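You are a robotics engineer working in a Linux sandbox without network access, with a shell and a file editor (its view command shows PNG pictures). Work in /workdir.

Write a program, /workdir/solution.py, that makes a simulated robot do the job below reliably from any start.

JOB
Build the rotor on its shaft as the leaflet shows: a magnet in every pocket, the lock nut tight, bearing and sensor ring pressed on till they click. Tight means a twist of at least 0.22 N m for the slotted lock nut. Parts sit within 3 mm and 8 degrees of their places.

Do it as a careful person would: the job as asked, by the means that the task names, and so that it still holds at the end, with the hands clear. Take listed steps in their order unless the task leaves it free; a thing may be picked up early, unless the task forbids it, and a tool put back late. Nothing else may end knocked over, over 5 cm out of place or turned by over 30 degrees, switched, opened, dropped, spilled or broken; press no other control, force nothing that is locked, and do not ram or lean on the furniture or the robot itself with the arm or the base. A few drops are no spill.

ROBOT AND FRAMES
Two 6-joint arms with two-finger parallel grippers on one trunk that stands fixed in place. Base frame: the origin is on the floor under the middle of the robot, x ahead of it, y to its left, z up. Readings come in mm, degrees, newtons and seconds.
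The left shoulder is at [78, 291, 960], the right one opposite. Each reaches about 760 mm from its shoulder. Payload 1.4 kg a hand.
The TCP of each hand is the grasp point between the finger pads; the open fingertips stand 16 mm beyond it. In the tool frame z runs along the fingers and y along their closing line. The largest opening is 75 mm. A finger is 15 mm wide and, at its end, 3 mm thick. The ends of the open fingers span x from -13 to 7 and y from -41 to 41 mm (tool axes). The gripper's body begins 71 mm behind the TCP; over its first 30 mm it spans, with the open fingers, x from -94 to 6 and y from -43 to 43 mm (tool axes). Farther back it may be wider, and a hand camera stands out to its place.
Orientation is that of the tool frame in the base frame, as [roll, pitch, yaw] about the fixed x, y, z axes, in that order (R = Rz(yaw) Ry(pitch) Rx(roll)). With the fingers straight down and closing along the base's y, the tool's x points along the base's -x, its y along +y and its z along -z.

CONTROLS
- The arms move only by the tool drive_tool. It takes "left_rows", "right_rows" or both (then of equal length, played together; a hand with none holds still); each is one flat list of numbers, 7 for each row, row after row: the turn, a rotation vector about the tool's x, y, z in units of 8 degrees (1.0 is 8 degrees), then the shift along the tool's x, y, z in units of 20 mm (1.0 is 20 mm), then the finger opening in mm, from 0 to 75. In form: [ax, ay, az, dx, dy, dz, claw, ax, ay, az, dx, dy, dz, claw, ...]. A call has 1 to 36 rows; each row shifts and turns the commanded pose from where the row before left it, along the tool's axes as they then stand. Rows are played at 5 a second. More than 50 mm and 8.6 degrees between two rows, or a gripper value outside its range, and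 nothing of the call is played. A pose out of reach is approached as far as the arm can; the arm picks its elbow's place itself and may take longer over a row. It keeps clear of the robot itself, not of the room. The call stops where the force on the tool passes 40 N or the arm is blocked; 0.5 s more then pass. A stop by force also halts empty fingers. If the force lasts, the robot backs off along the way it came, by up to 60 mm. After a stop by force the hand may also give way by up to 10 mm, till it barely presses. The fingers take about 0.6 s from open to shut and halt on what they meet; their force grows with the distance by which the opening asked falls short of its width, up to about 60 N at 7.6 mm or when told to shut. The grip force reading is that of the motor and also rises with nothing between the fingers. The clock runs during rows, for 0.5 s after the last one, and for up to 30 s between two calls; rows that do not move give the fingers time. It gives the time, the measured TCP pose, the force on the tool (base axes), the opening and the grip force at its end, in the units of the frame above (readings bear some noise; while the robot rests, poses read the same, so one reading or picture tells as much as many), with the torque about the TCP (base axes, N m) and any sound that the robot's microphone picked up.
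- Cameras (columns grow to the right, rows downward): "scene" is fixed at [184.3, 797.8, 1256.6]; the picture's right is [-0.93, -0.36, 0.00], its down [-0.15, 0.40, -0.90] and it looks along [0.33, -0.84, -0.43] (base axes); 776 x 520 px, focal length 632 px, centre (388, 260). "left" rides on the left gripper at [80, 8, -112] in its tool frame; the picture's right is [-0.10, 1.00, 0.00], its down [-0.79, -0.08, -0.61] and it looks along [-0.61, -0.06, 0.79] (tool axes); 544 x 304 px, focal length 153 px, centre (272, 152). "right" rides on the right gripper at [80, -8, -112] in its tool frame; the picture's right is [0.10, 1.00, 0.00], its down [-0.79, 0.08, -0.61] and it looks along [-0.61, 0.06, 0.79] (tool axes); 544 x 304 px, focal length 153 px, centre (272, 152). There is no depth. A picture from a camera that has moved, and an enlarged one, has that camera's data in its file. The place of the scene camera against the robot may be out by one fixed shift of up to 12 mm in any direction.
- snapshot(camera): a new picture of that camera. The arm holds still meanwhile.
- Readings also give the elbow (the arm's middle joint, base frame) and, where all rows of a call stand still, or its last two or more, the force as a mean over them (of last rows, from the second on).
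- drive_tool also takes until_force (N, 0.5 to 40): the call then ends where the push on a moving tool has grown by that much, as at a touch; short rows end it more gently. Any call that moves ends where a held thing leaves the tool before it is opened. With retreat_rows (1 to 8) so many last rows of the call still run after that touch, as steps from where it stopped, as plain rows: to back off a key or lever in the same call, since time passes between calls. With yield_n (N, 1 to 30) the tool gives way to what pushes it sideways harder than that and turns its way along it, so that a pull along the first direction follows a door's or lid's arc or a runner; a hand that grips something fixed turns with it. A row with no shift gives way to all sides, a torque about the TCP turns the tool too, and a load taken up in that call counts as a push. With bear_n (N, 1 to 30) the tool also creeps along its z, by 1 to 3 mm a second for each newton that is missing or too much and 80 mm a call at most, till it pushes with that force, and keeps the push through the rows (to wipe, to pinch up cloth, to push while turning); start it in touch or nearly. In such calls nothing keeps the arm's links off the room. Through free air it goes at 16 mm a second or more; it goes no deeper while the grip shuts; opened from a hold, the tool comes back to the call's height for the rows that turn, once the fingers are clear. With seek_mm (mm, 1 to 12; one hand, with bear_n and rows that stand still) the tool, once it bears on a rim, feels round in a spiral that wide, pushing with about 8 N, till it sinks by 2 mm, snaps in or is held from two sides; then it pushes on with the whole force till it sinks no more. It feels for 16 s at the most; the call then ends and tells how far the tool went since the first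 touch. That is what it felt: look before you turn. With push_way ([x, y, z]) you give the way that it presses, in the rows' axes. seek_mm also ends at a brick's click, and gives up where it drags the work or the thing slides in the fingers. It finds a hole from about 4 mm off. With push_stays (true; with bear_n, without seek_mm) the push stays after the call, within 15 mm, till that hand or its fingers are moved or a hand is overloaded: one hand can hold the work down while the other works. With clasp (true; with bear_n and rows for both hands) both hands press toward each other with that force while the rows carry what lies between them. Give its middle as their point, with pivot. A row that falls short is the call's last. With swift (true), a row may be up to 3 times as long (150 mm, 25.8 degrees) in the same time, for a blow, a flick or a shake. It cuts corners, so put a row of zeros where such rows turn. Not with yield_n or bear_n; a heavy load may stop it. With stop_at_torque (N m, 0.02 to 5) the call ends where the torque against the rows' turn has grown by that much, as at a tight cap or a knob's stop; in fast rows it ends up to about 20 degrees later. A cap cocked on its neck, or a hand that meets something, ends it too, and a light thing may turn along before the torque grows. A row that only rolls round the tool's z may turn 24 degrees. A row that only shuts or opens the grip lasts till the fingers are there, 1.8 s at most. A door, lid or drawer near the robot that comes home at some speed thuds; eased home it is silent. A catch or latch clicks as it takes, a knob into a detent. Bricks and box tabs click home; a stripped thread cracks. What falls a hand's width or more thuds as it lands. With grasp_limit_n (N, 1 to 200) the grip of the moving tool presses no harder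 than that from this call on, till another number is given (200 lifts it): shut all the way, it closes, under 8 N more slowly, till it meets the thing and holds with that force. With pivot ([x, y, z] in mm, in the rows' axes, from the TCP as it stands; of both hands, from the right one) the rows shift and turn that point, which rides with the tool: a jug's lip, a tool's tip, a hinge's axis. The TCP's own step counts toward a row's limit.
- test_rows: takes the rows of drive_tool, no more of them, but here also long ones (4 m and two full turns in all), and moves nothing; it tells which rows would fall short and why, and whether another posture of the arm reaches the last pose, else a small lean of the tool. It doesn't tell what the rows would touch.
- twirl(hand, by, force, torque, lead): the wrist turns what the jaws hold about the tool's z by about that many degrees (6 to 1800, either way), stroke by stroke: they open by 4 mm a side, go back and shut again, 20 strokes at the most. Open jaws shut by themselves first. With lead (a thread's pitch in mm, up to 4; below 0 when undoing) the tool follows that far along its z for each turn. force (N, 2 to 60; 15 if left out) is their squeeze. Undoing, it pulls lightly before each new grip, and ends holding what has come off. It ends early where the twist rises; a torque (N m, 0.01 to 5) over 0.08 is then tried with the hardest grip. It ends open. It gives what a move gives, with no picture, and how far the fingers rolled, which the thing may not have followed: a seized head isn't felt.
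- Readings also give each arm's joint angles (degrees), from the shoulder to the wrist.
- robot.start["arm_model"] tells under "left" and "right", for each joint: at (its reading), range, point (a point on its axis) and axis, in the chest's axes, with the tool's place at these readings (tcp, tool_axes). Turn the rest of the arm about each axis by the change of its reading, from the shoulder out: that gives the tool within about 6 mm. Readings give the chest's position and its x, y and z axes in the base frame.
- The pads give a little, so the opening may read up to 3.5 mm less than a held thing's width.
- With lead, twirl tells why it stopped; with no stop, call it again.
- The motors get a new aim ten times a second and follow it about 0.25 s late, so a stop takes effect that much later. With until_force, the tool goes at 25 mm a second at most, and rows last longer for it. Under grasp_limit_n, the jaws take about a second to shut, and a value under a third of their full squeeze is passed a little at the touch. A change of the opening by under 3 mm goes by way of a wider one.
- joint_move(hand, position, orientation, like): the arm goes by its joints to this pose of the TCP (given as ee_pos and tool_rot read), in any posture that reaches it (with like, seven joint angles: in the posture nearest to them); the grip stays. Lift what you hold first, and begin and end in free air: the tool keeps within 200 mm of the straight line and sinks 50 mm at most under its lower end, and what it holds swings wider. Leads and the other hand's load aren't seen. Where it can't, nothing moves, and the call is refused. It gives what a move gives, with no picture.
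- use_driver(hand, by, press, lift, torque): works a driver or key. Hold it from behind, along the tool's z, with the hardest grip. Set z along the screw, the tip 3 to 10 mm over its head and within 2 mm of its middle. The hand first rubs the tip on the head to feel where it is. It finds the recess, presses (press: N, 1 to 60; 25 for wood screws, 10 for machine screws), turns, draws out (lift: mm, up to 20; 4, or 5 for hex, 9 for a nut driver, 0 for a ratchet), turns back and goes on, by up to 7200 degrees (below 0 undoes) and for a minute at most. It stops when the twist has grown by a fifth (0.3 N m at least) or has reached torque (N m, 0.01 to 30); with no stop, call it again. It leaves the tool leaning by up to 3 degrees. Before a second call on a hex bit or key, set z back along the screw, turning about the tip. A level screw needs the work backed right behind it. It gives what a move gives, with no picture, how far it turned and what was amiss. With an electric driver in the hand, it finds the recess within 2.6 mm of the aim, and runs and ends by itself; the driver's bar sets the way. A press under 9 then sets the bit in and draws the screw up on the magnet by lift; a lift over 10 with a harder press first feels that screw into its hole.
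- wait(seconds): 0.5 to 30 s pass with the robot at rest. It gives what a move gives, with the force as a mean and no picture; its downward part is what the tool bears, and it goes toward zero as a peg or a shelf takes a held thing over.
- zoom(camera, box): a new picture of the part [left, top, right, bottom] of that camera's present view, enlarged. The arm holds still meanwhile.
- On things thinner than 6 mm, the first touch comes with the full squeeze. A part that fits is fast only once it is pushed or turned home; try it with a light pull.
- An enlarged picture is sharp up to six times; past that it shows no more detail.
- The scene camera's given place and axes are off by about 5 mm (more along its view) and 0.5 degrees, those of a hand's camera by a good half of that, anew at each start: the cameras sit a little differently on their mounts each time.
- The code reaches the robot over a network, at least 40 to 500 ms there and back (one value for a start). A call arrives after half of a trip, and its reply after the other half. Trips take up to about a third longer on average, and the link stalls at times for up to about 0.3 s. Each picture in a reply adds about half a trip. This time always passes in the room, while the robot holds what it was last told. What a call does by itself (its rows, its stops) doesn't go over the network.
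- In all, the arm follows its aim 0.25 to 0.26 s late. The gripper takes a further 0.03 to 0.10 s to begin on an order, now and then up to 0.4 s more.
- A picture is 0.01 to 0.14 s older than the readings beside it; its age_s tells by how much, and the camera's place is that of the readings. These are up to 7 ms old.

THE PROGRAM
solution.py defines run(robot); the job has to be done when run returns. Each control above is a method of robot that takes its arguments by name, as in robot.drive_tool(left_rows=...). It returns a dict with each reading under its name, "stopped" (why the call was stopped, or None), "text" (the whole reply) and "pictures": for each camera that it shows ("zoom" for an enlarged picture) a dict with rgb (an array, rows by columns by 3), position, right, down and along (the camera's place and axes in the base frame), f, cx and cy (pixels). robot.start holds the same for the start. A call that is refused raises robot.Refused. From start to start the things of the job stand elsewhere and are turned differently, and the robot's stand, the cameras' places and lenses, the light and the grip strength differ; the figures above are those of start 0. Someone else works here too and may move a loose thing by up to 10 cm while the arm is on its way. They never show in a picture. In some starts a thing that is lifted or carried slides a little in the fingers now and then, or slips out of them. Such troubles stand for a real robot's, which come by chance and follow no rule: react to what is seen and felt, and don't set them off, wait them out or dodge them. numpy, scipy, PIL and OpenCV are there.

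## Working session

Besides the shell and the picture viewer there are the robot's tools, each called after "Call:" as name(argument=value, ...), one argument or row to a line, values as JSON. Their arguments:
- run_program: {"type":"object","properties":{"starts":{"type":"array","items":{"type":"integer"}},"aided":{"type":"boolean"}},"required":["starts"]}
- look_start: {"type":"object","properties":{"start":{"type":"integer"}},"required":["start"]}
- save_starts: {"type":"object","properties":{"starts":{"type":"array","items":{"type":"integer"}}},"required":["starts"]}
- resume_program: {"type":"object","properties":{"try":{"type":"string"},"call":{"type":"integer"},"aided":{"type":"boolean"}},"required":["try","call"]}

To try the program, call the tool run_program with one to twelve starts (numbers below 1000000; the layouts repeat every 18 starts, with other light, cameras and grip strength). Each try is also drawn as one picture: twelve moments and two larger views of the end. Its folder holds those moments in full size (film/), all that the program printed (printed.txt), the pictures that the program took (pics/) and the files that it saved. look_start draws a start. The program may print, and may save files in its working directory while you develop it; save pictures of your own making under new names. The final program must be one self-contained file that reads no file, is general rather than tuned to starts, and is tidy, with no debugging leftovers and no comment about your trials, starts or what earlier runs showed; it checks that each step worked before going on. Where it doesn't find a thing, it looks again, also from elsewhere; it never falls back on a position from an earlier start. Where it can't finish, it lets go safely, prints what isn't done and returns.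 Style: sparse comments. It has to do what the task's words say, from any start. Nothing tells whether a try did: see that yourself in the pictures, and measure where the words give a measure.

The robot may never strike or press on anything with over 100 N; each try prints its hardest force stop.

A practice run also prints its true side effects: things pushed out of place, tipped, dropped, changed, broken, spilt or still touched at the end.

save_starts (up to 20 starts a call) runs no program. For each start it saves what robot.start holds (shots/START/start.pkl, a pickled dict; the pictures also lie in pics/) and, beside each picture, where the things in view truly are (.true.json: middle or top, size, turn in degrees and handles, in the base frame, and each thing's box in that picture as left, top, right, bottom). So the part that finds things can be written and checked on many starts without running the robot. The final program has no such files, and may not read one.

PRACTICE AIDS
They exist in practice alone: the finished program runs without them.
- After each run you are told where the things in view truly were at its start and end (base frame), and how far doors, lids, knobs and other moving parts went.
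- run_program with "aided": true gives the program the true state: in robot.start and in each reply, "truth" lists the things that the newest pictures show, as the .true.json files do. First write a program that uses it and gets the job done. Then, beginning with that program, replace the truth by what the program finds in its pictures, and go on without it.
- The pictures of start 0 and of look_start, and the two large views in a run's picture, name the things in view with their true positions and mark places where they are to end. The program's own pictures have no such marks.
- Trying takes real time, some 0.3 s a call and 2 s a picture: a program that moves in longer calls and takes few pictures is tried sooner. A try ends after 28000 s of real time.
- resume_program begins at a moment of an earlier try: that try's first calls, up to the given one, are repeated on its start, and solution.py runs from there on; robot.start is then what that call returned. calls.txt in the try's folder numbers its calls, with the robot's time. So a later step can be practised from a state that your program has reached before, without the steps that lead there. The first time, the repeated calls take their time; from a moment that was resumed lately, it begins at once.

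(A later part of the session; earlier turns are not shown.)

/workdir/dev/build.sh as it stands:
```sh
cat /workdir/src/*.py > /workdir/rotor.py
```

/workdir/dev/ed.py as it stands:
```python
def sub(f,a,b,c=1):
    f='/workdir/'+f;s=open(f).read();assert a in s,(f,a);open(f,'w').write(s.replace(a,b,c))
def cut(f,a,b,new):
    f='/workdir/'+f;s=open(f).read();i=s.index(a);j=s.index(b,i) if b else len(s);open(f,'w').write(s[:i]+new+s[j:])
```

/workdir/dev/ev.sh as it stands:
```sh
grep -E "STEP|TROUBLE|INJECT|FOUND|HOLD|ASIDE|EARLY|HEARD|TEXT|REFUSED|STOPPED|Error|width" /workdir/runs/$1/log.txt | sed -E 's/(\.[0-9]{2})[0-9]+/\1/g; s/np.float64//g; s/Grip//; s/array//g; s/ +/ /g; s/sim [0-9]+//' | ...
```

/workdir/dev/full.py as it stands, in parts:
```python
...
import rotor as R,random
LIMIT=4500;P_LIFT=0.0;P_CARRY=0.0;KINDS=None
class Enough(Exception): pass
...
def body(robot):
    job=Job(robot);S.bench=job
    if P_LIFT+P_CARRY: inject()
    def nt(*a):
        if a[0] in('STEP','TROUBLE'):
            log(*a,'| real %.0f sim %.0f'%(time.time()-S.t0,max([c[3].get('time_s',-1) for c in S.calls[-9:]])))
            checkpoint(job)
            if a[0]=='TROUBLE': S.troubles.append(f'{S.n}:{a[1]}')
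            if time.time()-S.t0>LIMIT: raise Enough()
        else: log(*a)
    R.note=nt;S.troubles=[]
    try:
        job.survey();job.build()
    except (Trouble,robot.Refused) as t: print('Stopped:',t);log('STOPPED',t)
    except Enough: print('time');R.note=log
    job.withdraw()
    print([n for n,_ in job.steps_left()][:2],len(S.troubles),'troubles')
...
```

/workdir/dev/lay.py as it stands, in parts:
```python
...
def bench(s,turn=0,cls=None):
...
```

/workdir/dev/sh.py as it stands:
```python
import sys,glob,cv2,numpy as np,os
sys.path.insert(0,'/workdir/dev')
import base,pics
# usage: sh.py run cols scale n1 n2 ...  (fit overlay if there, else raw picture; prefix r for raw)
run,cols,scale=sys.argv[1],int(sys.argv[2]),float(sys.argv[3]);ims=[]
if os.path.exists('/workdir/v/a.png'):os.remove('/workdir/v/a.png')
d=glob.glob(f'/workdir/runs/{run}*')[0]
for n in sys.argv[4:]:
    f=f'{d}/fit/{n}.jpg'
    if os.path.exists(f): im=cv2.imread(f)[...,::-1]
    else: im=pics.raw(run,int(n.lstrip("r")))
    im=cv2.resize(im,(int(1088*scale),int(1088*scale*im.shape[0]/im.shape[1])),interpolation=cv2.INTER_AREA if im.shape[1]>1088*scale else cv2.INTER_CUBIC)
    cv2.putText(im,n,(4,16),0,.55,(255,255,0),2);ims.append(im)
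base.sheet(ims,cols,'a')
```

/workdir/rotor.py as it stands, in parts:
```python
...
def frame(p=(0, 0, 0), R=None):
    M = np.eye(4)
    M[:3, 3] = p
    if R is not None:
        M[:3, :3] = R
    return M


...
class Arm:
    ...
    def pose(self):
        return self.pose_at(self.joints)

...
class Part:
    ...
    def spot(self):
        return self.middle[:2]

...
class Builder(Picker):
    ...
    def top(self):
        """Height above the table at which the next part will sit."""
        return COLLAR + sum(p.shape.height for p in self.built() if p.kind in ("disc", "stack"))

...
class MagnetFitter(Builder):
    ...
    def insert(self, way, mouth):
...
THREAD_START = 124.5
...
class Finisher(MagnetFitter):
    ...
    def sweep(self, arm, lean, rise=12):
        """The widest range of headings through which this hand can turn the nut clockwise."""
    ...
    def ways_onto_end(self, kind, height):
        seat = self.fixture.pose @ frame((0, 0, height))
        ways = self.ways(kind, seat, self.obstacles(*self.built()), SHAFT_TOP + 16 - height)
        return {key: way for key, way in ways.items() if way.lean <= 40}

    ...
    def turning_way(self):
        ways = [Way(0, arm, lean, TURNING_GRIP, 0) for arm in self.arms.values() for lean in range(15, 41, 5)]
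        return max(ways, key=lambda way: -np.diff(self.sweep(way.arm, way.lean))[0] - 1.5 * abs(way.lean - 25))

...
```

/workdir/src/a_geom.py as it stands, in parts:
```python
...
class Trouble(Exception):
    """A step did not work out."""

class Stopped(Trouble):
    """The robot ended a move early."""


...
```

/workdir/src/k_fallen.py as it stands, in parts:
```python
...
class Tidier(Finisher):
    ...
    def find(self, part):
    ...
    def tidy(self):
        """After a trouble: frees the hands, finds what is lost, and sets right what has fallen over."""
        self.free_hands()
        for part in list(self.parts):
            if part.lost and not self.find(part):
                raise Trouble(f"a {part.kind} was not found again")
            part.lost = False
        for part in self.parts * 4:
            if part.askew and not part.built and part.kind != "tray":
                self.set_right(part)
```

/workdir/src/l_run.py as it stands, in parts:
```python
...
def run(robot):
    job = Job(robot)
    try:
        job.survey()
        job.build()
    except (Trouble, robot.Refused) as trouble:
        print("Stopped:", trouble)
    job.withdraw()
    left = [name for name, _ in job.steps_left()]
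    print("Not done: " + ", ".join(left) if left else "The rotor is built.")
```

```bash
cd /workdir/dev && cat > f3.py <<'E'
from lay import *
for s in range(18):
    b=bench(s,0,Job);b.parts=[p for p in b.parts if p.kind not in('magnet','stack','disc')]
    for k in('disc','stack','stack','disc'):
        p=Part(k,b.fixture.pose@frame((0,0,b.top())));p.built=True;b.parts.append(p)
    ways=b.ways_onto_end('nut',THREAD_START)
    sw={(w.arm.side[0],w.lean):b.sweep(w.arm,w.lean,45) for w in ways.values()}
    t=b.turning_way();f,l=b.sweep(t.arm,t.lean)
    print(s,b.fixture.spot.round(),' '.join('%s%d:%d'%(*k,v[0]-v[1]) for k,v in sorted(sw.items()) if v[0]-v[1]>=20),'| turn',t.arm.side[0],t.lean,round(f-l))
E
python3 f3.py
```

```text
0 [476. 106.] l10:180 l15:180 l20:180 l25:170 l30:170 l35:170 l40:170 r35:20 r40:70 | turn l 25 180
1 [476.  -8.] l25:80 l30:110 l35:120 l40:130 r20:40 r25:100 r30:120 r35:130 r40:130 | turn r 30 140
2 [538. 103.] l25:80 l30:110 l35:120 l40:130 | turn l 40 140
3 [481. 107.] l10:180 l15:180 l20:170 l25:170 l30:170 l35:170 l40:160 r40:60 | turn l 25 180
4 [525.  41.] l25:29 l30:80 l35:100 l40:120 r35:40 r40:70 | turn l 40 130
5 [566. -91.] r30:50 r35:90 r40:100 | turn r 40 110
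6 [531.   4.] l30:30 l35:70 l40:90 r35:70 r40:90 | turn l 40 110
7 [519. -58.] l35:20 l40:70 r25:70 r30:100 r35:120 r40:130 | turn r 40 140
8 [ 480. -110.] l40:60 r10:180 r15:180 r20:180 r25:170 r30:170 r35:170 r40:160 | turn r 25 180
9 [480.  63.] l15:70 l20:130 l25:140 l30:150 l35:150 l40:150 r30:30 r35:80 r40:100 | turn l 25 170
10 [521. -61.] l40:60 r25:70 r30:100 r35:120 r40:130 | turn r 40 140
11 [474. 117.] l5:30 l10:180 l15:180 l20:180 l25:180 l30:170 l35:170 l40:170 r40:60 | turn l 25 180
12 [579. 107.] l30:40 l35:80 l40:100 | turn l 40 110
13 [530.  12.] l30:40 l35:80 l40:100 r35:60 r40:90 | turn l 40 110
14 [519. 145.] l15:60 l20:120 l25:140 l30:150 l35:150 l40:150 | turn l 25 160
15 [479.  -8.] l25:70 l30:100 l35:120 l40:130 r20:20 r25:90 r30:110 r35:130 r40:130 | turn r 35 140
16 [531.   6.] l30:29 l35:80 l40:100 r35:70 r40:90 | turn l 40 110
17 [542. -52.] l40:40 r30:70 r35:90 r40:110 | turn r 40 120
```

```bash
cd /workdir && python3 - <<'E'
import sys;sys.path.insert(0,'dev')
from ed import *
sub('src/a_geom.py','''class Stopped(Trouble):''','''class Hopeless(Exception):
    """The job cannot be finished."""


class Stopped(Trouble):''')
sub('src/k_fallen.py','''            if part.lost and not self.find(part):
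                raise Trouble(f"a {part.kind} was not found again")
''','''            if part.lost and not (self.find(part) or self.find(part)):
                raise Hopeless(f"a {part.kind} was not found again")
''')
sub('src/l_run.py','''    except (Trouble, robot.Refused) as trouble:
        print("Stopped:"''','''    except (Trouble, Hopeless, robot.Refused) as trouble:
        print("Stopped:"''')
sub('dev/full.py','except (Trouble,robot.Refused)','except (Trouble,Hopeless,robot.Refused)')
sub('dev/full.py','LIMIT=4500','LIMIT=3600')
E
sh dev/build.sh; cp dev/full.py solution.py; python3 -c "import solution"
```

```text
(no output)
```

Call:
run_program(
  starts=[55,58,59,60,61,63,64,66],
  aided=true,
)

```text
start 55: the program ran to its end; ended at 1352 s after 695 calls; force stops 0; side effects: none; picture: runs/045_start55/film.png
truly, at the start (base frame, mm): balance disc middle [519.0, 290.0, 744.0], turned 81.0 degrees; lamination stack middle [505.0, 190.0, 753.0], turned 72.0 degrees; magnet blank middle [303.0, 133.0, 756.0], turned 19.0 degrees; magnet blank middle [318.0, 87.0, 756.0], turned 19.0 degrees; magnet blank middle [334.0, 42.0, 756.0], turned 19.0 degrees; magnet blank middle [348.0, 148.0, 756.0], turned 19.0 degrees; magnet blank middle [364.0, 103.0, 756.0], turned 19.0 degrees; magnet blank middle [380.0, 58.0, 756.0], turned 19.0 degrees; lamination stack middle [491.0, -112.0, 753.0], turned -104.0 degrees; magnet blank middle [447.0, -202.0, 756.0], turned 3.0 degrees; magnet blank middle [449.0, -250.0, 756.0], turned 3.0 degrees; magnet blank middle [451.0, -298.0, 756.0], turned 3.0 degrees; magnet blank middle [494.0, -200.0, 756.0], turned 3.0 degrees; magnet blank middle [497.0, -248.0, 756.0], turned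 3.0 degrees; magnet blank middle [499.0, -296.0, 756.0], turned 3.0 degrees; balance disc middle [328.0, -216.0, 744.0], turned 120.0 degrees
truly, at the end (base frame, mm): balance disc middle [480.0, 0.0, 855.0], turned -86.0 degrees; lamination stack middle [480.0, 0.0, 838.0], turned -91.0 degrees; lamination stack middle [480.0, 0.0, 812.0], turned -91.0 degrees; balance disc middle [480.0, 0.0, 795.0], turned -91.0 degrees; slotted lock nut middle [480.0, 0.0, 864.0], turned 29.0 degrees; rotor bearing middle [480.0, 0.0, 877.0], turned 30.0 degrees; sensor ring middle [480.0, 0.0, 889.0], turned -13.0 degrees; rotor shaft middle [480.0, 0.0, 824.0], turned -91.0 degrees; magnet holder middle [472.0, -252.0, 746.0], turned -87.0 degrees; magnet holder middle [340.0, 95.0, 746.0], turned -71.0 degrees
[] 0 troubles
calls 695 real 1296 in calls 1037

start 58: the program ran to its end; ended at 1693 s after 825 calls; force stops 0; side effects: none; picture: runs/045_start58/film.png
truly, at the start (base frame, mm): balance disc middle [412.0, 336.0, 744.0], turned 146.0 degrees; lamination stack middle [439.0, 84.0, 753.0], turned 82.0 degrees; magnet blank middle [520.0, 287.0, 756.0], turned 36.0 degrees; magnet blank middle [548.0, 248.0, 756.0], turned 36.0 degrees; magnet blank middle [576.0, 209.0, 756.0], turned 36.0 degrees; magnet blank middle [559.0, 315.0, 756.0], turned 36.0 degrees; magnet blank middle [587.0, 276.0, 756.0], turned 36.0 degrees; magnet blank middle [615.0, 237.0, 756.0], turned 36.0 degrees; lamination stack middle [585.0, 122.0, 753.0], turned 75.0 degrees; magnet blank middle [371.0, -67.0, 756.0], turned -9.0 degrees; magnet blank middle [364.0, -114.0, 756.0], turned -9.0 degrees; magnet blank middle [357.0, -162.0, 756.0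], turned -9.0 degrees; magnet blank middle [419.0, -74.0, 756.0], turned -9.0 degrees; magnet blank middle [412.0, -122.0, 756.0], turned -9.0 degrees; magnet blank middle [404.0, -169.0, 756.0], turned -9.0 degrees; balance disc middle [524.0, -189.0, 744.0], turned -140.0 degrees
truly, at the end (base frame, mm): balance disc middle [530.0, 50.0, 855.0], turned -87.0 degrees; lamination stack middle [530.0, 50.0, 812.0], turned -91.0 degrees; magnet blank middle [509.0, 50.0, 839.0], turned -1.0 degrees; magnet blank middle [519.0, 31.0, 839.0], turned 59.0 degrees; magnet blank middle [540.0, 31.0, 813.0], turned -61.0 degrees; magnet blank middle [540.0, 31.0, 839.0], turned -61.0 degrees; lamination stack middle [530.0, 50.0, 838.0], turned -91.0 degrees; balance disc middle [530.0, 50.0, 795.0], turned -91.0 degrees; slotted lock nut middle [530.0, 50.0, 864.0], turned -157.0 degrees; rotor bearing middle [530.0, 50.0, 877.0], turned 21.0 degrees; sensor ring middle [530.0, 50.0, 889.0], turned 20.0 degrees; rotor shaft middle [530.0, 50.0, 824.0], turned -90.0 degrees; magnet holder middle [567.0, 262.0, 746.0], turned -55.0 degrees; magnet holder middle [387.0, -116.0, 746.0], turned -99.0 degrees
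[] 1 troubles
calls 825 real 1695 in calls 1400

start 59: the program ran to its end; ended at 1586 s after 812 calls; force stops 0; side effects: none; picture: runs/045_start59/film.png
truly, at the start (base frame, mm): balance disc middle [591.0, 152.0, 744.0], turned 30.0 degrees; lamination stack middle [686.0, -100.0, 753.0], turned -161.0 degrees; magnet blank middle [454.0, 186.0, 756.0], turned -35.0 degrees; magnet blank middle [426.0, 146.0, 756.0], turned -35.0 degrees; magnet blank middle [399.0, 107.0, 756.0], turned -35.0 degrees; magnet blank middle [493.0, 158.0, 756.0], turned -35.0 degrees; magnet blank middle [466.0, 119.0, 756.0], turned -35.0 degrees; magnet blank middle [439.0, 80.0, 756.0], turned -35.0 degrees; lamination stack middle [378.0, -175.0, 753.0], turned 26.0 degrees; magnet blank middle [440.0, -295.0, 756.0], turned 14.0 degrees; magnet blank middle [452.0, -342.0, 756.0], turned 14.0 degrees; magnet blank middle [464.0, -388.0, 756.0], turned 14.0 degrees; magnet blank middle [487.0, -283.0, 756.0], turned 14.0 degrees; magnet blank middle [499.0, -330.0, 756.0], turned 14.0 degrees; magnet blank middle [510.0, -377.0, 756.0], turned 14.0 degrees; balance disc middle [638.0, -260.0, 744.0], turned 25.0 degrees
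truly, at the end (base frame, mm): balance disc middle [580.0, -100.0, 795.0], turned -90.0 degrees; lamination stack middle [580.0, -100.0, 838.0], turned -90.0 degrees; magnet blank middle [590.0, -81.0, 813.0], turned -117.0 degrees; magnet blank middle [591.0, -118.0, 813.0], turned -57.0 degrees; magnet blank middle [591.0, -118.0, 839.0], turned -59.0 degrees; lamination stack middle [580.0, -100.0, 812.0], turned -87.0 degrees; balance disc middle [580.0, -100.0, 855.0], turned -85.0 degrees; slotted lock nut middle [580.0, -100.0, 864.0], turned 132.0 degrees; rotor bearing middle [580.0, -100.0, 877.0], turned 138.0 degrees; sensor ring middle [580.0, -100.0, 889.0], turned 75.0 degrees; magnet holder middle [476.0, -336.0, 746.0], turned -76.0 degrees; rotor shaft middle [580.0, -100.0, 824.0], turned -90.0 degrees; magnet holder middle [447.0, 131.0, 746.0], turned -125.0 degrees
[] 0 troubles
calls 812 real 1449 in calls 1207

start 60: the program ran to its end; ended at 1281 s after 705 calls; force stops 0; side effects: none; picture: runs/045_start60/film.png
truly, at the start (base frame, mm): balance disc middle [415.0, 123.0, 744.0], turned 3.0 degrees; lamination stack middle [612.0, -23.0, 753.0], turned -99.0 degrees; magnet blank middle [529.0, 259.0, 756.0], turned -11.0 degrees; magnet blank middle [521.0, 212.0, 756.0], turned -11.0 degrees; magnet blank middle [512.0, 164.0, 756.0], turned -11.0 degrees; magnet blank middle [577.0, 250.0, 756.0], turned -11.0 degrees; magnet blank middle [568.0, 203.0, 756.0], turned -11.0 degrees; magnet blank middle [559.0, 156.0, 756.0], turned -11.0 degrees; lamination stack middle [551.0, -302.0, 753.0], turned 36.0 degrees; magnet blank middle [521.0, -109.0, 756.0], turned -11.0 degrees; magnet blank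 middle [512.0, -156.0, 756.0], turned -11.0 degrees; magnet blank middle [503.0, -203.0, 756.0], turned -11.0 degrees; magnet blank middle [568.0, -118.0, 756.0], turned -11.0 degrees; magnet blank middle [559.0, -165.0, 756.0], turned -11.0 degrees; magnet blank middle [550.0, -212.0, 756.0], turned -11.0 degrees; balance disc middle [694.0, -216.0, 744.0], turned 151.0 degrees
truly, at the end (base frame, mm): balance disc middle [530.0, 0.0, 795.0], turned -90.0 degrees; lamination stack middle [530.0, 0.0, 812.0], turned -91.0 degrees; magnet blank middle [541.0, 18.0, 839.0], turned -121.0 degrees; magnet blank middle [541.0, -19.0, 813.0], turned -61.0 degrees; lamination stack middle [530.0, 0.0, 838.0], turned -92.0 degrees; balance disc middle [530.0, 0.0, 855.0], turned -85.0 degrees; slotted lock nut middle [530.0, 0.0, 864.0], turned -119.0 degrees; rotor bearing middle [530.0, 0.0, 877.0], turned -147.0 degrees; sensor ring middle [530.0, 0.0, 889.0], turned -127.0 degrees; rotor shaft middle [530.0, 0.0, 824.0], turned -90.0 degrees; magnet holder middle [542.0, 207.0, 746.0], turned -101.0 degrees; magnet holder middle [533.0, -164.0, 746.0], turned -101.0 degrees
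[] 0 troubles
calls 705 real 1287 in calls 1039

start 61: the program ran to its end; ended at 1377 s after 723 calls; force stops 0; side effects: none; picture: runs/045_start61/film.png
truly, at the start (base frame, mm): balance disc middle [622.0, 77.0, 744.0], turned 114.0 degrees; lamination stack middle [420.0, -60.0, 753.0], turned 3.0 degrees; magnet blank middle [487.0, 174.0, 756.0], turned -15.0 degrees; magnet blank middle [474.0, 128.0, 756.0], turned -15.0 degrees; magnet blank middle [462.0, 82.0, 756.0], turned -15.0 degrees; magnet blank middle [533.0, 162.0, 756.0], turned -15.0 degrees; magnet blank middle [521.0, 115.0, 756.0], turned -15.0 degrees; magnet blank middle [508.0, 69.0, 756.0], turned -15.0 degrees; lamination stack middle [614.0, -259.0, 753.0], turned 155.0 degrees; magnet blank middle [382.0, -218.0, 756.0], turned -30.0 degrees; magnet blank middle [359.0, -260.0, 756.0], turned -30.0 degrees; magnet blank middle [335.0, -302.0, 756.0], turned -30.0 degrees; magnet blank middle [424.0, -242.0, 756.0], turned -30.0 degrees; magnet blank middle [400.0, -284.0, 756.0], turned -30.0 degrees; magnet blank middle [377.0, -326.0, 756.0], turned -30.0 degrees; balance disc middle [368.0, -418.0, 744.0], turned 124.0 degrees
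truly, at the end (base frame, mm): balance disc middle [530.0, -50.0, 855.0], turned -89.0 degrees; lamination stack middle [530.0, -50.0, 812.0], turned -91.0 degrees; lamination stack middle [530.0, -50.0, 838.0], turned -91.0 degrees; magnet blank middle [509.0, -50.0, 839.0], turned -1.0 degrees; balance disc middle [530.0, -50.0, 795.0], turned -90.0 degrees; slotted lock nut middle [530.0, -50.0, 864.0], turned -34.0 degrees; rotor bearing middle [530.0, -50.0, 877.0], turned 154.0 degrees; sensor ring middle [530.0, -50.0, 889.0], turned -155.0 degrees; magnet holder middle [378.0, -274.0, 746.0], turned -120.0 degrees; rotor shaft middle [530.0, -50.0, 824.0], turned -90.0 degrees; magnet holder middle [495.0, 120.0, 746.0], turned -105.0 degrees
[] 1 troubles
calls 723 real 1360 in calls 1107

start 63: the program ran to its end; ended at 1443 s after 728 calls; force stops 0; side effects: none; picture: runs/045_start63/film.png
truly, at the start (base frame, mm): balance disc middle [552.0, 304.0, 744.0], turned 51.0 degrees; lamination stack middle [365.0, -14.0, 753.0], turned 68.0 degrees; magnet blank middle [391.0, 214.0, 756.0], turned 8.0 degrees; magnet blank middle [398.0, 167.0, 756.0], turned 8.0 degrees; magnet blank middle [405.0, 119.0, 756.0], turned 8.0 degrees; magnet blank middle [439.0, 221.0, 756.0], turned 8.0 degrees; magnet blank middle [446.0, 173.0, 756.0], turned 8.0 degrees; magnet blank middle [452.0, 126.0, 756.0], turned 8.0 degrees; lamination stack middle [579.0, 54.0, 753.0], turned -74.0 degrees; magnet blank middle [400.0, -131.0, 756.0], turned 3.0 degrees; magnet blank middle [402.0, -179.0, 756.0], turned 3.0 degrees; magnet blank middle [405.0, -227.0, 756.0], turned 3.0 degrees; magnet blank middle [448.0, -129.0, 756.0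], turned 3.0 degrees; magnet blank middle [450.0, -177.0, 756.0], turned 3.0 degrees; magnet blank middle [453.0, -225.0, 756.0], turned 3.0 degrees; balance disc middle [534.0, -140.0, 744.0], turned 71.0 degrees
truly, at the end (base frame, mm): balance disc middle [480.0, 50.0, 795.0], turned -95.0 degrees; lamination stack middle [480.0, 50.0, 838.0], turned -92.0 degrees; magnet blank middle [502.0, 49.0, 813.0], turned -1.0 degrees; magnet blank middle [470.0, 69.0, 839.0], turned -62.0 degrees; magnet blank middle [490.0, 31.0, 813.0], turned -62.0 degrees; magnet blank middle [470.0, 69.0, 813.0], turned -62.0 degrees; magnet blank middle [491.0, 31.0, 839.0], turned -62.0 degrees; magnet blank middle [469.0, 32.0, 839.0], turned 58.0 degrees; lamination stack middle [480.0, 50.0, 812.0], turned -92.0 degrees; balance disc middle [480.0, 50.0, 855.0], turned -87.0 degrees; slotted lock nut middle [480.0, 50.0, 864.0], turned 81.0 degrees; rotor bearing middle [480.0, 50.0, 877.0], turned 2.0 degrees; sensor ring middle [480.0, 50.0, 889.0], turned -28.0 degrees; magnet holder middle [428.0, -179.0, 746.0], turned -86.0 degrees; rotor shaft middle [480.0, 50.0, 824.0], turned -91.0 degrees; magnet holder middle [422.0, 173.0, 746.0], turned -82.0 degrees
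[] 1 troubles
calls 728 real 1458 in calls 1149

start 64: the program ran to its end; ended at 1338 s after 729 calls; force stops 0; side effects: none; picture: runs/045_start64/film.png
truly, at the start (base frame, mm): balance disc middle [472.0, 287.0, 744.0], turned -76.0 degrees; lamination stack middle [562.0, 216.0, 753.0], turned 18.0 degrees; magnet blank middle [435.0, 134.0, 756.0], turned -14.0 degrees; magnet blank middle [423.0, 87.0, 756.0], turned -14.0 degrees; magnet blank middle [411.0, 41.0, 756.0], turned -14.0 degrees; magnet blank middle [482.0, 122.0, 756.0], turned -14.0 degrees; magnet blank middle [470.0, 75.0, 756.0], turned -14.0 degrees; magnet blank middle [458.0, 29.0, 756.0], turned -14.0 degrees; lamination stack middle [629.0, -313.0, 753.0], turned 39.0 degrees; magnet blank middle [457.0, -276.0, 756.0], turned 18.0 degrees; magnet blank middle [472.0, -321.0, 756.0], turned 18.0 degrees; magnet blank middle [487.0, -367.0, 756.0], turned 18.0 degrees; magnet blank middle [503.0, -261.0, 756.0], turned 18.0 degrees; magnet blank middle [518.0, -307.0, 756.0], turned 18.0 degrees; magnet blank middle [533.0, -352.0, 756.0], turned 18.0 degrees; balance disc middle [696.0, -442.0, 744.0], turned -166.0 degrees
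truly, at the end (base frame, mm): balance disc middle [530.0, -50.0, 795.0], turned -93.0 degrees; lamination stack middle [530.0, -50.0, 812.0], turned -94.0 degrees; magnet blank middle [540.0, -69.0, 813.0], turned -64.0 degrees; magnet blank middle [521.0, -30.0, 839.0], turned -64.0 degrees; magnet blank middle [542.0, -32.0, 839.0], turned 56.0 degrees; magnet blank middle [521.0, -31.0, 813.0], turned -64.0 degrees; magnet blank middle [539.0, -69.0, 839.0], turned -64.0 degrees; magnet blank middle [542.0, -32.0, 813.0], turned 56.0 degrees; lamination stack middle [530.0, -50.0, 838.0], turned -94.0 degrees; balance disc middle [530.0, -50.0, 855.0], turned -85.0 degrees; slotted lock nut middle [530.0, -50.0, 864.0], turned -76.0 degrees; rotor bearing middle [530.0, -50.0, 877.0], turned 10.0 degrees; sensor ring middle [530.0, -50.0, 889.0], turned 147.0 degrees; rotor shaft middle [530.0, -50.0, 824.0], turned -90.0 degrees; magnet holder middle [494.0, -314.0, 746.0], turned -73.0 degrees; magnet holder middle [447.0, 80.0, 746.0], turned -104.0 degrees
[] 1 troubles
calls 729 real 1541 in calls 1261

start 66: the program ran to its end; ended at 1395 s after 762 calls; force stops 0; side effects: none; picture: runs/045_start66/film.png
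truly, at the start (base frame, mm): balance disc middle [474.0, 54.0, 744.0], turned 91.0 degrees; lamination stack middle [698.0, 353.0, 753.0], turned -28.0 degrees; magnet blank middle [488.0, 365.0, 756.0], turned -4.0 degrees; magnet blank middle [485.0, 318.0, 756.0], turned -4.0 degrees; magnet blank middle [481.0, 270.0, 756.0], turned -4.0 degrees; magnet blank middle [536.0, 362.0, 756.0], turned -4.0 degrees; magnet blank middle [533.0, 314.0, 756.0], turned -4.0 degrees; magnet blank middle [529.0, 266.0, 756.0], turned -4.0 degrees; lamination stack middle [590.0, 185.0, 753.0], turned 59.0 degrees; magnet blank middle [498.0, -18.0, 756.0], turned -17.0 degrees; magnet blank middle [484.0, -64.0, 756.0], turned -17.0 degrees; magnet blank middle [470.0, -109.0, 756.0], turned -17.0 degrees; magnet blank middle [544.0, -32.0, 756.0], turned -17.0 degrees; magnet blank middle [530.0, -78.0, 756.0], turned -17.0 degrees; magnet blank middle [516.0, -124.0, 756.0], turned -17.0 degrees; balance disc middle [690.0, -263.0, 744.0], turned -5.0 degrees
truly, at the end (base frame, mm): balance disc middle [580.0, 100.0, 855.0], turned -87.0 degrees; lamination stack middle [580.0, 100.0, 812.0], turned -89.0 degrees; magnet blank middle [570.0, 81.0, 813.0], turned -119.0 degrees; magnet blank middle [590.0, 119.0, 839.0], turned -119.0 degrees; magnet blank middle [591.0, 82.0, 839.0], turned -59.0 degrees; magnet blank middle [570.0, 81.0, 839.0], turned -119.0 degrees; magnet blank middle [602.0, 101.0, 813.0], turned 2.0 degrees; magnet blank middle [592.0, 82.0, 813.0], turned -59.0 degrees; lamination stack middle [580.0, 100.0, 838.0], turned -89.0 degrees; balance disc middle [580.0, 100.0, 795.0], turned -91.0 degrees; slotted lock nut middle [580.0,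 100.0, 864.0], turned 152.0 degrees; rotor bearing middle [580.0, 100.0, 877.0], turned 132.0 degrees; sensor ring middle [580.0, 100.0, 889.0], turned -85.0 degrees; rotor shaft middle [580.0, 100.0, 824.0], turned -90.0 degrees; magnet holder middle [505.0, 316.0, 746.0], turned -94.0 degrees; magnet holder middle [508.0, -65.0, 746.0], turned -106.0 degrees
[] 0 troubles
calls 762 real 1378 in calls 1097
```

```bash
cd /workdir; for s in 58 61 63 64; do echo == $s; sh dev/ev.sh 045_start$s 140 | grep -B3 -A7 TROUBLE | head -24; done; for s in 55 58 59 60 61 63 64 66; do echo == $s; awk '/STEP upper disc/,/STEP lock/' runs/045_start$s/log.txt | grep -E "\] at |SEAT|fit disc" | tail -4 | cut -c1-110; done
```

```text
== 58
[558] STEP tightening the nut | real 983 
[674] STEP bearing | real 1362 
[684] width 30.1
[735] TROUBLE a bearing does not go down the shaft | real 1555 
[737] ASIDE 0.00 [405. 105. 740. 0. 0. -30.] False 41.15
[745] STEP bearing | real 1572 
[753] width 30.1
[762] HEARD snap
[766] STEP sensor ring | real 1605 
[777] width 32.3
[798] width 32.3
== 61
[510] width 28.6
[526] STEP tightening the nut | real 871 
[641] STEP bearing | real 1240 
[646] TROUBLE a bearing is not where it was | real 1246 
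[657] FOUND bearing 0.66 [437.58 192.5 738.46] 0.66
[657] STEP bearing | real 1255 
[668] width 30.3
[685] HEARD snap
[689] STEP sensor ring | real 1307 
[696] width 32.2
[715] HEARD snap
== 63
[458] width 15.6
[471] STEP upper disc | real 847 
[481] width 56.8
[497] TROUBLE a disc is not where it was | real 897 
[508] FOUND disc 0.73 [270.08 26.31 742.43] 1.11
[508] STEP upper disc | real 908 
[525] width 57.4
[539] STEP lock nut | real 958 
[548] width 28.0
[559] STEP tightening the nut | real 989 
[654] STEP bearing | real 1344 
== 64
[69] STEP lower disc | real 184 sim -1
[77] width 56.9
[91] STEP lower stack | real 219 
[94] TROUBLE a stack is not where it was | real 232 
[105] FOUND stack 0.73 [628.78 242.5 735.77] 2.31
[105] STEP lower stack | real 250 
[116] width 57.2
[138] STEP 6 lower magnets | real 304 
[145] width 15.9
[160] STEP 5 lower magnets | real 335 
[167] width 3.7
== 55
[500]   fit disc 0.74 52 [-0.4  -0.07  0.23 -0.05  0.4   0.  ]
[500] at [ -0.33   0.15 110.95   0.    -0.02   0.13]
[504]   fit disc 0.83 96 [ 0.48  0.11 -0.41  0.07  0.17 -0.  ]
[504] SEAT 111.0 110.59428187386379
== 58
[513]   fit disc 0.88 93 [-0.12  0.22 -0.13  0.05  0.    0.02]
[513] at [  0.06   0.99 111.8    0.22  -0.25   0.47]
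[517]   fit disc 0.87 93 [-0.1   0.1   0.02 -0.18 -0.04  0.98]
[517] SEAT 111.0 111.01954872123486
== 59
[572]   fit disc 0.89 67 [ 0.11 -0.34  0.06 -1.24 -0.34  0.  ]
[572] at [  0.01   0.97 111.22  -0.82  -0.24  -0.05]
[576]   fit disc 0.92 80 [-0.26  0.03 -0.28 -0.08  0.06  0.3 ]
[576] SEAT 111.0 110.72052880826357
== 60
[503]   fit disc 0.73 65 [ 0.83 -0.07  0.34  0.11  0.11 -0.03]
[503] at [  0.27   0.12 111.06   0.18   0.29  -0.1 ]
[507]   fit disc 0.83 107 [ 0.09  0.17  0.04  0.   -0.02 -0.05]
[507] SEAT 111.0 111.03532438229513
== 61
[499]   fit disc 0.88 74 [-0.01 -0.3   0.17 -0.13 -0.    0.02]
[499] at [ -0.09   0.97 110.77   0.03  -0.16   0.01]
[503]   fit disc 0.83 115 [-0.36  0.49 -0.1  -0.44  0.03  0.58]
[503] SEAT 111.0 110.9026859195892
== 63
[535]   fit disc 0.84 74 [-0.18 -0.53  0.28 -0.12  0.07 -0.  ]
[535] at [ -0.     0.31 111.08  -0.43   0.03   0.16]
[539]   fit disc 0.85 107 [ 0.45  1.27 -0.33 -0.64 -0.03  0.86]
[539] SEAT 111.0 110.67146509371139
== 64
[515]   fit disc 0.80 64 [ 0.37 -0.51  0.09 -0.26 -0.1   0.  ]
[515] at [ -0.24   0.53 111.12   0.05  -0.05  -0.03]
[519]   fit disc 0.91 110 [-0.13  0.36 -0.08 -0.07 -0.05  0.37]
[519] SEAT 111.0 110.92281523983479
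== 66
[540]   fit disc 0.90 68 [ 0.14 -0.23  0.04 -0.35 -0.17  0.  ]
[540] at [ -0.24   0.6  110.74  -0.18   0.03  -0.12]
[544]   fit disc 0.88 109 [-0.2   0.7  -0.67 -0.16 -0.    1.9 ]
[544] SEAT 111.0 110.33238421196995
```

```bash
cd /workdir && awk '/STEP bearing/,/STEP sensor/' runs/045_start58/log.txt | grep -vE "fit |CHECK" | sed -E 's/ +/ /g' | cut -c1-170 | head -70
```

```text
[674] STEP bearing | real 1362 sim 1407
[674] PLAN bearing 12.402731254306795 left 40 32.0 9.99993575474426 -29.914596351518 False
[675] mv l dq [ 43.8 28.5 -22.8 -21. -16.6 -31. ] err [ 0.36 -0.15 1.87 -1.27 -0.21 -0.11] mm [-3.61 2.73 -7.68]
[678] mv l dq [-0.5 3.1 2.8 -4.8 0.3 0.2] err [0.14 0.15 0.03 0.14 0.04 0.02] mm [-1.46 1.4 -2.06]
[680] mv l dq [-0.1 0.9 0.7 -1.9 -0.1 -0.1] err [-0.06 0.34 -0.52 1. -0. -0.15] mm [-2.2 -1.04 -2.44]
[681] mv l dq [ 0. 0.1 0. -0.7 0.2 0.1] err [ 0. -0.18 0.21 0.52 -0.19 -0.06] mm [-2.15 -0.99 -0.45]
[682] mv l dq [ 0. 0. 0. -0.6 0.2 0.1] err [ 0. -0.1 -0.25 0.62 0.03 -0.06] mm [-0.73 -0.01 1.38]
[683] mv l dq [ 0. 0.3 0. -0.4 -0. 0.1] err [ 0. -0.13 0.34 -0.2 0.03 -0.07] mm [-0.44 0.06 -0.31]
[684] width 30.1
[685] mv l dq [ 0. -3.3 -1.5 4.8 -0. 0. ] err [-0. -0.5 0.25 -0.47 0.07 -0. ] mm [1.96 0.62 4.75]
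[687] mv l dq [-40.5 -42.3 45.2 -1.8 0.3 0.5] err [ 0.01 0.28 -0.4 -0.06 0.24 0.56] mm [ 1.84 -0.55 0.25]
[688] at [ 4.7 1.89 168.01 0.3 0.95 0. ]
[689] mv l dq [ 0.1 -1.2 4.6 -4.3 -0.4 0.3] err [-0.03 -0.13 0.12 -0. 0.16 -0.15] mm [-0.27 0.5 0.33]
[690] at [ 0.75 -0.82 155.85 -0.23 -0.12 -0.04]
[691] mv l dq [ 0. 1.2 2.7 -3.8 0.2 -0.1] err [-0.01 -0.2 -0.35 0.11 0.18 0.14] mm [ 1.5 -0.49 3.64]
[692] at [ 3.23 1.41 142.8 0.58 -0.53 0.21]
[693] mv l dq [ 0. 0.2 0. 1.5 -0.3 0.3] err [ 0. -0.12 0.06 -1.5 -0.11 -0.2 ] mm [ 4.57 -2.66 3.8 ]
[694] at [ 3.36 -0.28 141.44 0. -0.22 0.02]
[695] mv l dq [ 0. 0.1 0. 2. 0.5 -0.5] err [ 0. 0.01 -0.17 -1.78 -0.34 0.04] mm [ 6.03 -4.44 4.74]
[696] at [ 3.75 0.67 141.13 0.42 -0.15 -0.23]
[697] mv l dq [ 0. -0.2 0. 2.9 0. -0. ] err [ 0. -0.17 -0.2 -2.35 -0.01 0.01] mm [ 8.63 -4.7 7.5 ]
[698] at [ 2.48 0.72 141.74 0.52 0.69 -0.23]
[699] mv l dq [ 0. 0.3 0. 1.2 -0.1 0.1] err [ 0. -0.2 0.26 -1.26 0.09 -0.13] mm [ 3.27 -1.36 2.74]
[700] at [ 2.66 0.69 141.74 0.29 0.75 -0.25]
[701] mv l dq [ 0. 0.1 0. 1.8 -0.1 0.1] err [ 0. -0.08 -0.06 -1.85 0.05 -0.06] mm [ 6.43 -3.26 4.91]
[702] at [ 3.15 0.51 141.55 -0.06 0.58 -0.25]
[703] mv l dq [ 0. -0.1 0. 2.7 0.1 -0.1] err [ 0. -0.09 -0.27 -2.36 0.03 -0.07] mm [ 9.01 -4.71 7.27]
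[704] at [ 2.7 0.81 141.84 0.29 1.04 -0.29]
[705] mv l dq [ 0. 0.3 0. 1.3 -0.1 0.1] err [ 0. -0.15 0.17 -1.37 0.12 -0.15] mm [ 4. -1.64 3.01]
[706] at [ 2.53 0.66 142.07 0.3 1.01 -0.31]
[707] mv l dq [ 0. 0.2 0. 1.8 -0.1 0.1] err [ 0. -0.13 0. -1.83 0.01 -0.13] mm [ 6.07 -3.12 4.79]
[708] at [ 3.41 0.49 141.79 0.02 0.77 -0.38]
[709] mv l dq [ 0. -0.1 0. 2.8 0.1 -0.1] err [ 0. -0.11 -0.19 -2.6 -0.1 -0.27] mm [ 9.34 -5.15 7.38]
[710] at [ 3.66 0.93 142.03 0.34 0.96 -0.67]
[711] mv l dq [ 0. 0.2 0. 1.6 -0.1 0.1] err [ 0. -0.04 0.18 -1.69 0.11 -0.11] mm [ 4.88 -2.2 2.71]
[712] at [ 3.7 0.74 142.24 0.45 0.72 -0.67]
[713] mv l dq [ 0. 0.1 0. 2.1 -0. 0. ] err [ 0. -0.03 -0. -2.16 -0.04 -0.03] mm [ 6.98 -3.89 4.66]
[714] at [ 3.73 0.81 142.13 0.19 0.69 -0.72]
[715] mv l dq [ 0. -0.2 0. 2.9 -0.1 0.1] err [ 0. -0.37 -0.19 -2.66 -0. 0.13] mm [ 9.74 -5.38 9.68]
[716] at [ 4.64 0.43 144.75 0.5 -0.21 -0.61]
[717] mv l dq [ 0.1 -0.2 2. -1.5 -0. 0.7] err [-0.03 -0.58 0.02 -1.01 -0.12 -0.2 ] mm [ 3.4 -2.32 6.98]
[718] at [ 5.4 -0.04 144.32 -0.16 -1.19 -0.26]
[719] mv l dq [-0.1 0.2 0.8 0.1 0.5 -0. ] err [-0.03 0.04 0.02 -1.23 -0.26 0. ] mm [ 3.3 -2.94 2.3 ]
[720] at [ 4.84 0.65 141.52 0.16 -1.16 -0.2 ]
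[721] mv l dq [ 0. 0.1 0. 1.9 0.1 -0.1] err [ 0. -0.09 0.03 -1.94 -0.09 -0.27] mm [ 6.11 -3.36 4.77]
[722] at [ 4.79 1.1 141.35 0.7 -1.07 -0.47]
[723] mv l dq [ 0. -0.1 0. 2.5 -0.1 0.1] err [ 0. -0.03 -0.29 -2.38 0.1 -0.11] mm [ 9.09 -4.48 7.18]
[724] at [ 4.8 1.06 141.49 0.5 -0.87 -0.47]
[725] mv l dq [ 0. -0.3 0. 3.3 -0.1 0.1] err [ 0. 0. 0.11 -3.16 0.05 -0.11] mm [ 9.69 -4.98 6.12]
[726] at [ 5.07 0.5 143.22 0.31 -1.18 -0.51]
[727] mv l dq [-0. 0.2 0.5 0.5 0.3 0.4] err [ 0.01 -0.04 0.01 -1.08 -0. 0.2 ] mm [ 3.4 -1.88 2.72]
[728] at [ 5.04 0.9 142.39 0.29 -1.33 0.16]
[729] mv l dq [ 0. 0.1 0. 2. 0. -0. ] err [ 0. -0.01 -0.09 -1.99 -0.01 0.01] mm [ 6.74 -3.67 5.02]
[730] at [ 5.07 1.12 142.13 0.41 -1.14 0.16]
[731] mv l dq [ 0. -0.1 0. 2.6 -0.1 0.1] err [ 0. -0.08 -0.15 -2.57 0.08 -0.09] mm [ 9.05 -4.54 7.18]
[732] at [ 5.17 1.01 142.6 0.35 -1.22 0.16]
[733] mv l dq [ 0. -0.4 0. 3.4 -0. 0. ] err [ 0. -0.13 0. -3.1 -0.07 -0.04] mm [ 9.85 -5.53 7.85]
[734] at [ 5.02 0.91 145.91 0.23 -1.33 0.09]
[735] mv l dq [ 0. 0.5 0.6 0.3 -0. -0.1] err [-0.01 -0.27 -0.35 -0.44 -0.15 -0.29] mm [ 3.03 -2. 5.4 ]
[735] TROUBLE a bearing does not go down the shaft | real 1555 sim 1520
[736] mv l dq [-0. -2.2 -5.1 7.3 -0. 0. ] err [ 0.03 -0.16 0.32 0.04 0. -0.11] mm [-1.16 1.06 -0.78]
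[737] ASIDE 0.00011823699750313318 [405. 105. 740. 0. 0. -30.] False 41.15178718163977
[738] mv l dq [ -2.5 -5.2 49.2 -41.8 1.4 1.6] err [ 0.27 -0.1 0.6 -0.53 -0.48 -0.19] mm [-1.56 1.5 -0.93]
[740] mv l dq [-0.2 6.8 0.8 -8. 0.3 0.3] err [-0.06 -0.24 0.4 0.05 0.32 -0.14] mm [-1.69 1.78 -0.28]
[741] mv l dq [0. 0.7 0. 0. 0. 0. ] err [ 0. -0.4 -0.05 -0.02 0. 0. ] mm [ 1.53 -0.92 2.6 ]
[742] mv l dq [0. 0.4 0. 0. 0. 0. ] err [ 0. -0.37 0. -0.08 0. 0. ] mm [ 1.28 -0.77 2.33]
[743] mv l dq [0. 0.4 0. 0. 0. 0. ] err [ 0.01 -0.17 0.06 -0.69 0. 0. ] mm [ 2.27 -1.31 2.27]
[745] mv l dq [ 0. -8.6 -1.3 9.7 -0. -0. ] err [ 0.06 0.22 -0.2 -0.35 0. 0. ] mm [ 1.96 -0.7 0.37]
[745] STEP bearing | real 1572 sim 1540
[745] PLAN bearing 1.3922284916849057 left 25 32.0 -29.917668875580887 -29.914596351518 False
```

```bash
cd /workdir && python3 dev/sh.py 045_start58 2 0.7 690 692 722 734; awk '/STEP bearing/,/STEP sensor/' runs/045_start58/log.txt | grep -E "fit " | sed -E 's/ +/ /g' | cut -c1-170 | sed -n '4,16p;44,52p'; grep -h -A400 "STEP bearing" runs/045*/log.txt | grep -E "STEP|\] at " | awk '/STEP/{printf "%s %d | ",p,n;n=0;p=$3;next}{n++}END{print p,n}'
```

```text
[688] fit bearing 0.56 141 [2.49 0.67 0.54 0.24 1.22 0. ]
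[688] fit Shape 0.75 180 [ 0.41 -1.12 -1.18 -0.18 -0.11 -0. ]
[690] fit bearing 0.54 141 [ 1.34 0.09 -0.4 -0.39 -0.01 -0. ]
[690] fit Shape 0.77 160 [-0.83 -0.52 0.91 -0.25 0.02 -0. ]
[692] fit bearing 0.56 112 [ 0.98 0.01 -0.22 0.19 0.09 0. ]
[692] fit Shape 0.80 161 [-0.48 -2.33 -1.34 -0.58 -0.05 -0. ]
[694] fit bearing 0.54 113 [ 0.13 -0.1 -0.05 0.06 0.11 -0. ]
[694] fit Shape 0.78 163 [-0.71 -1.94 -1.31 -0.37 0.02 -0. ]
[696] fit bearing 0.57 112 [ 0.44 0.17 -0.11 -0.17 -0.16 0. ]
[696] fit Shape 0.77 163 [-0.41 -2.19 -1.23 -0.45 -0.16 0. ]
[698] fit bearing 0.56 129 [-0.82 -0.23 0.2 0.27 0.2 0. ]
[698] fit Shape 0.75 169 [ 0.42 -1.16 1.4 0.14 -0.43 -0. ]
[700] fit bearing 0.55 118 [ 0.21 -0.01 -0.05 0.01 -0.1 -0. ]
[728] fit bearing 0.57 114 [-0.13 0.09 0.06 0.01 0.03 -0. ]
[728] fit Shape 0.80 164 [-0.31 -2.67 -1.06 0.24 -0.37 -0. ]
[730] fit bearing 0.60 114 [ 0.08 0.08 -0.09 0.06 0.16 -0. ]
[730] fit Shape 0.76 164 [ 0.17 -2.42 -0.79 0.23 -0.43 0. ]
[732] fit bearing 0.55 137 [ 0.01 -0.02 0.02 0.02 -0.01 -0. ]
[732] fit Shape 0.77 166 [ 0.52 -1.08 1.33 0.48 -0.46 -0. ]
[734] fit bearing 0.56 143 [ 0.04 -0.14 -0.03 -0.09 0.03 0. ]
[734] fit Shape 0.80 150 [ 0.86 -1.46 1.48 0.52 -0.51 0. ]
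[739] fit bearing 0.51 142 [-0.37 0.22 0. 0.1 0.55 -0. ]
 0 | bearing 3 | sensor 4 | bearing 24 | bearing 3 | sensor 5 | bearing 5 | sensor 6 | bearing 4 | sensor 3 | bearing 0 | bearing 6 | sensor 5 | bearing 4 | sensor 7 | bearing 6 | sensor 5 | bearing 3 | sensor 6
```

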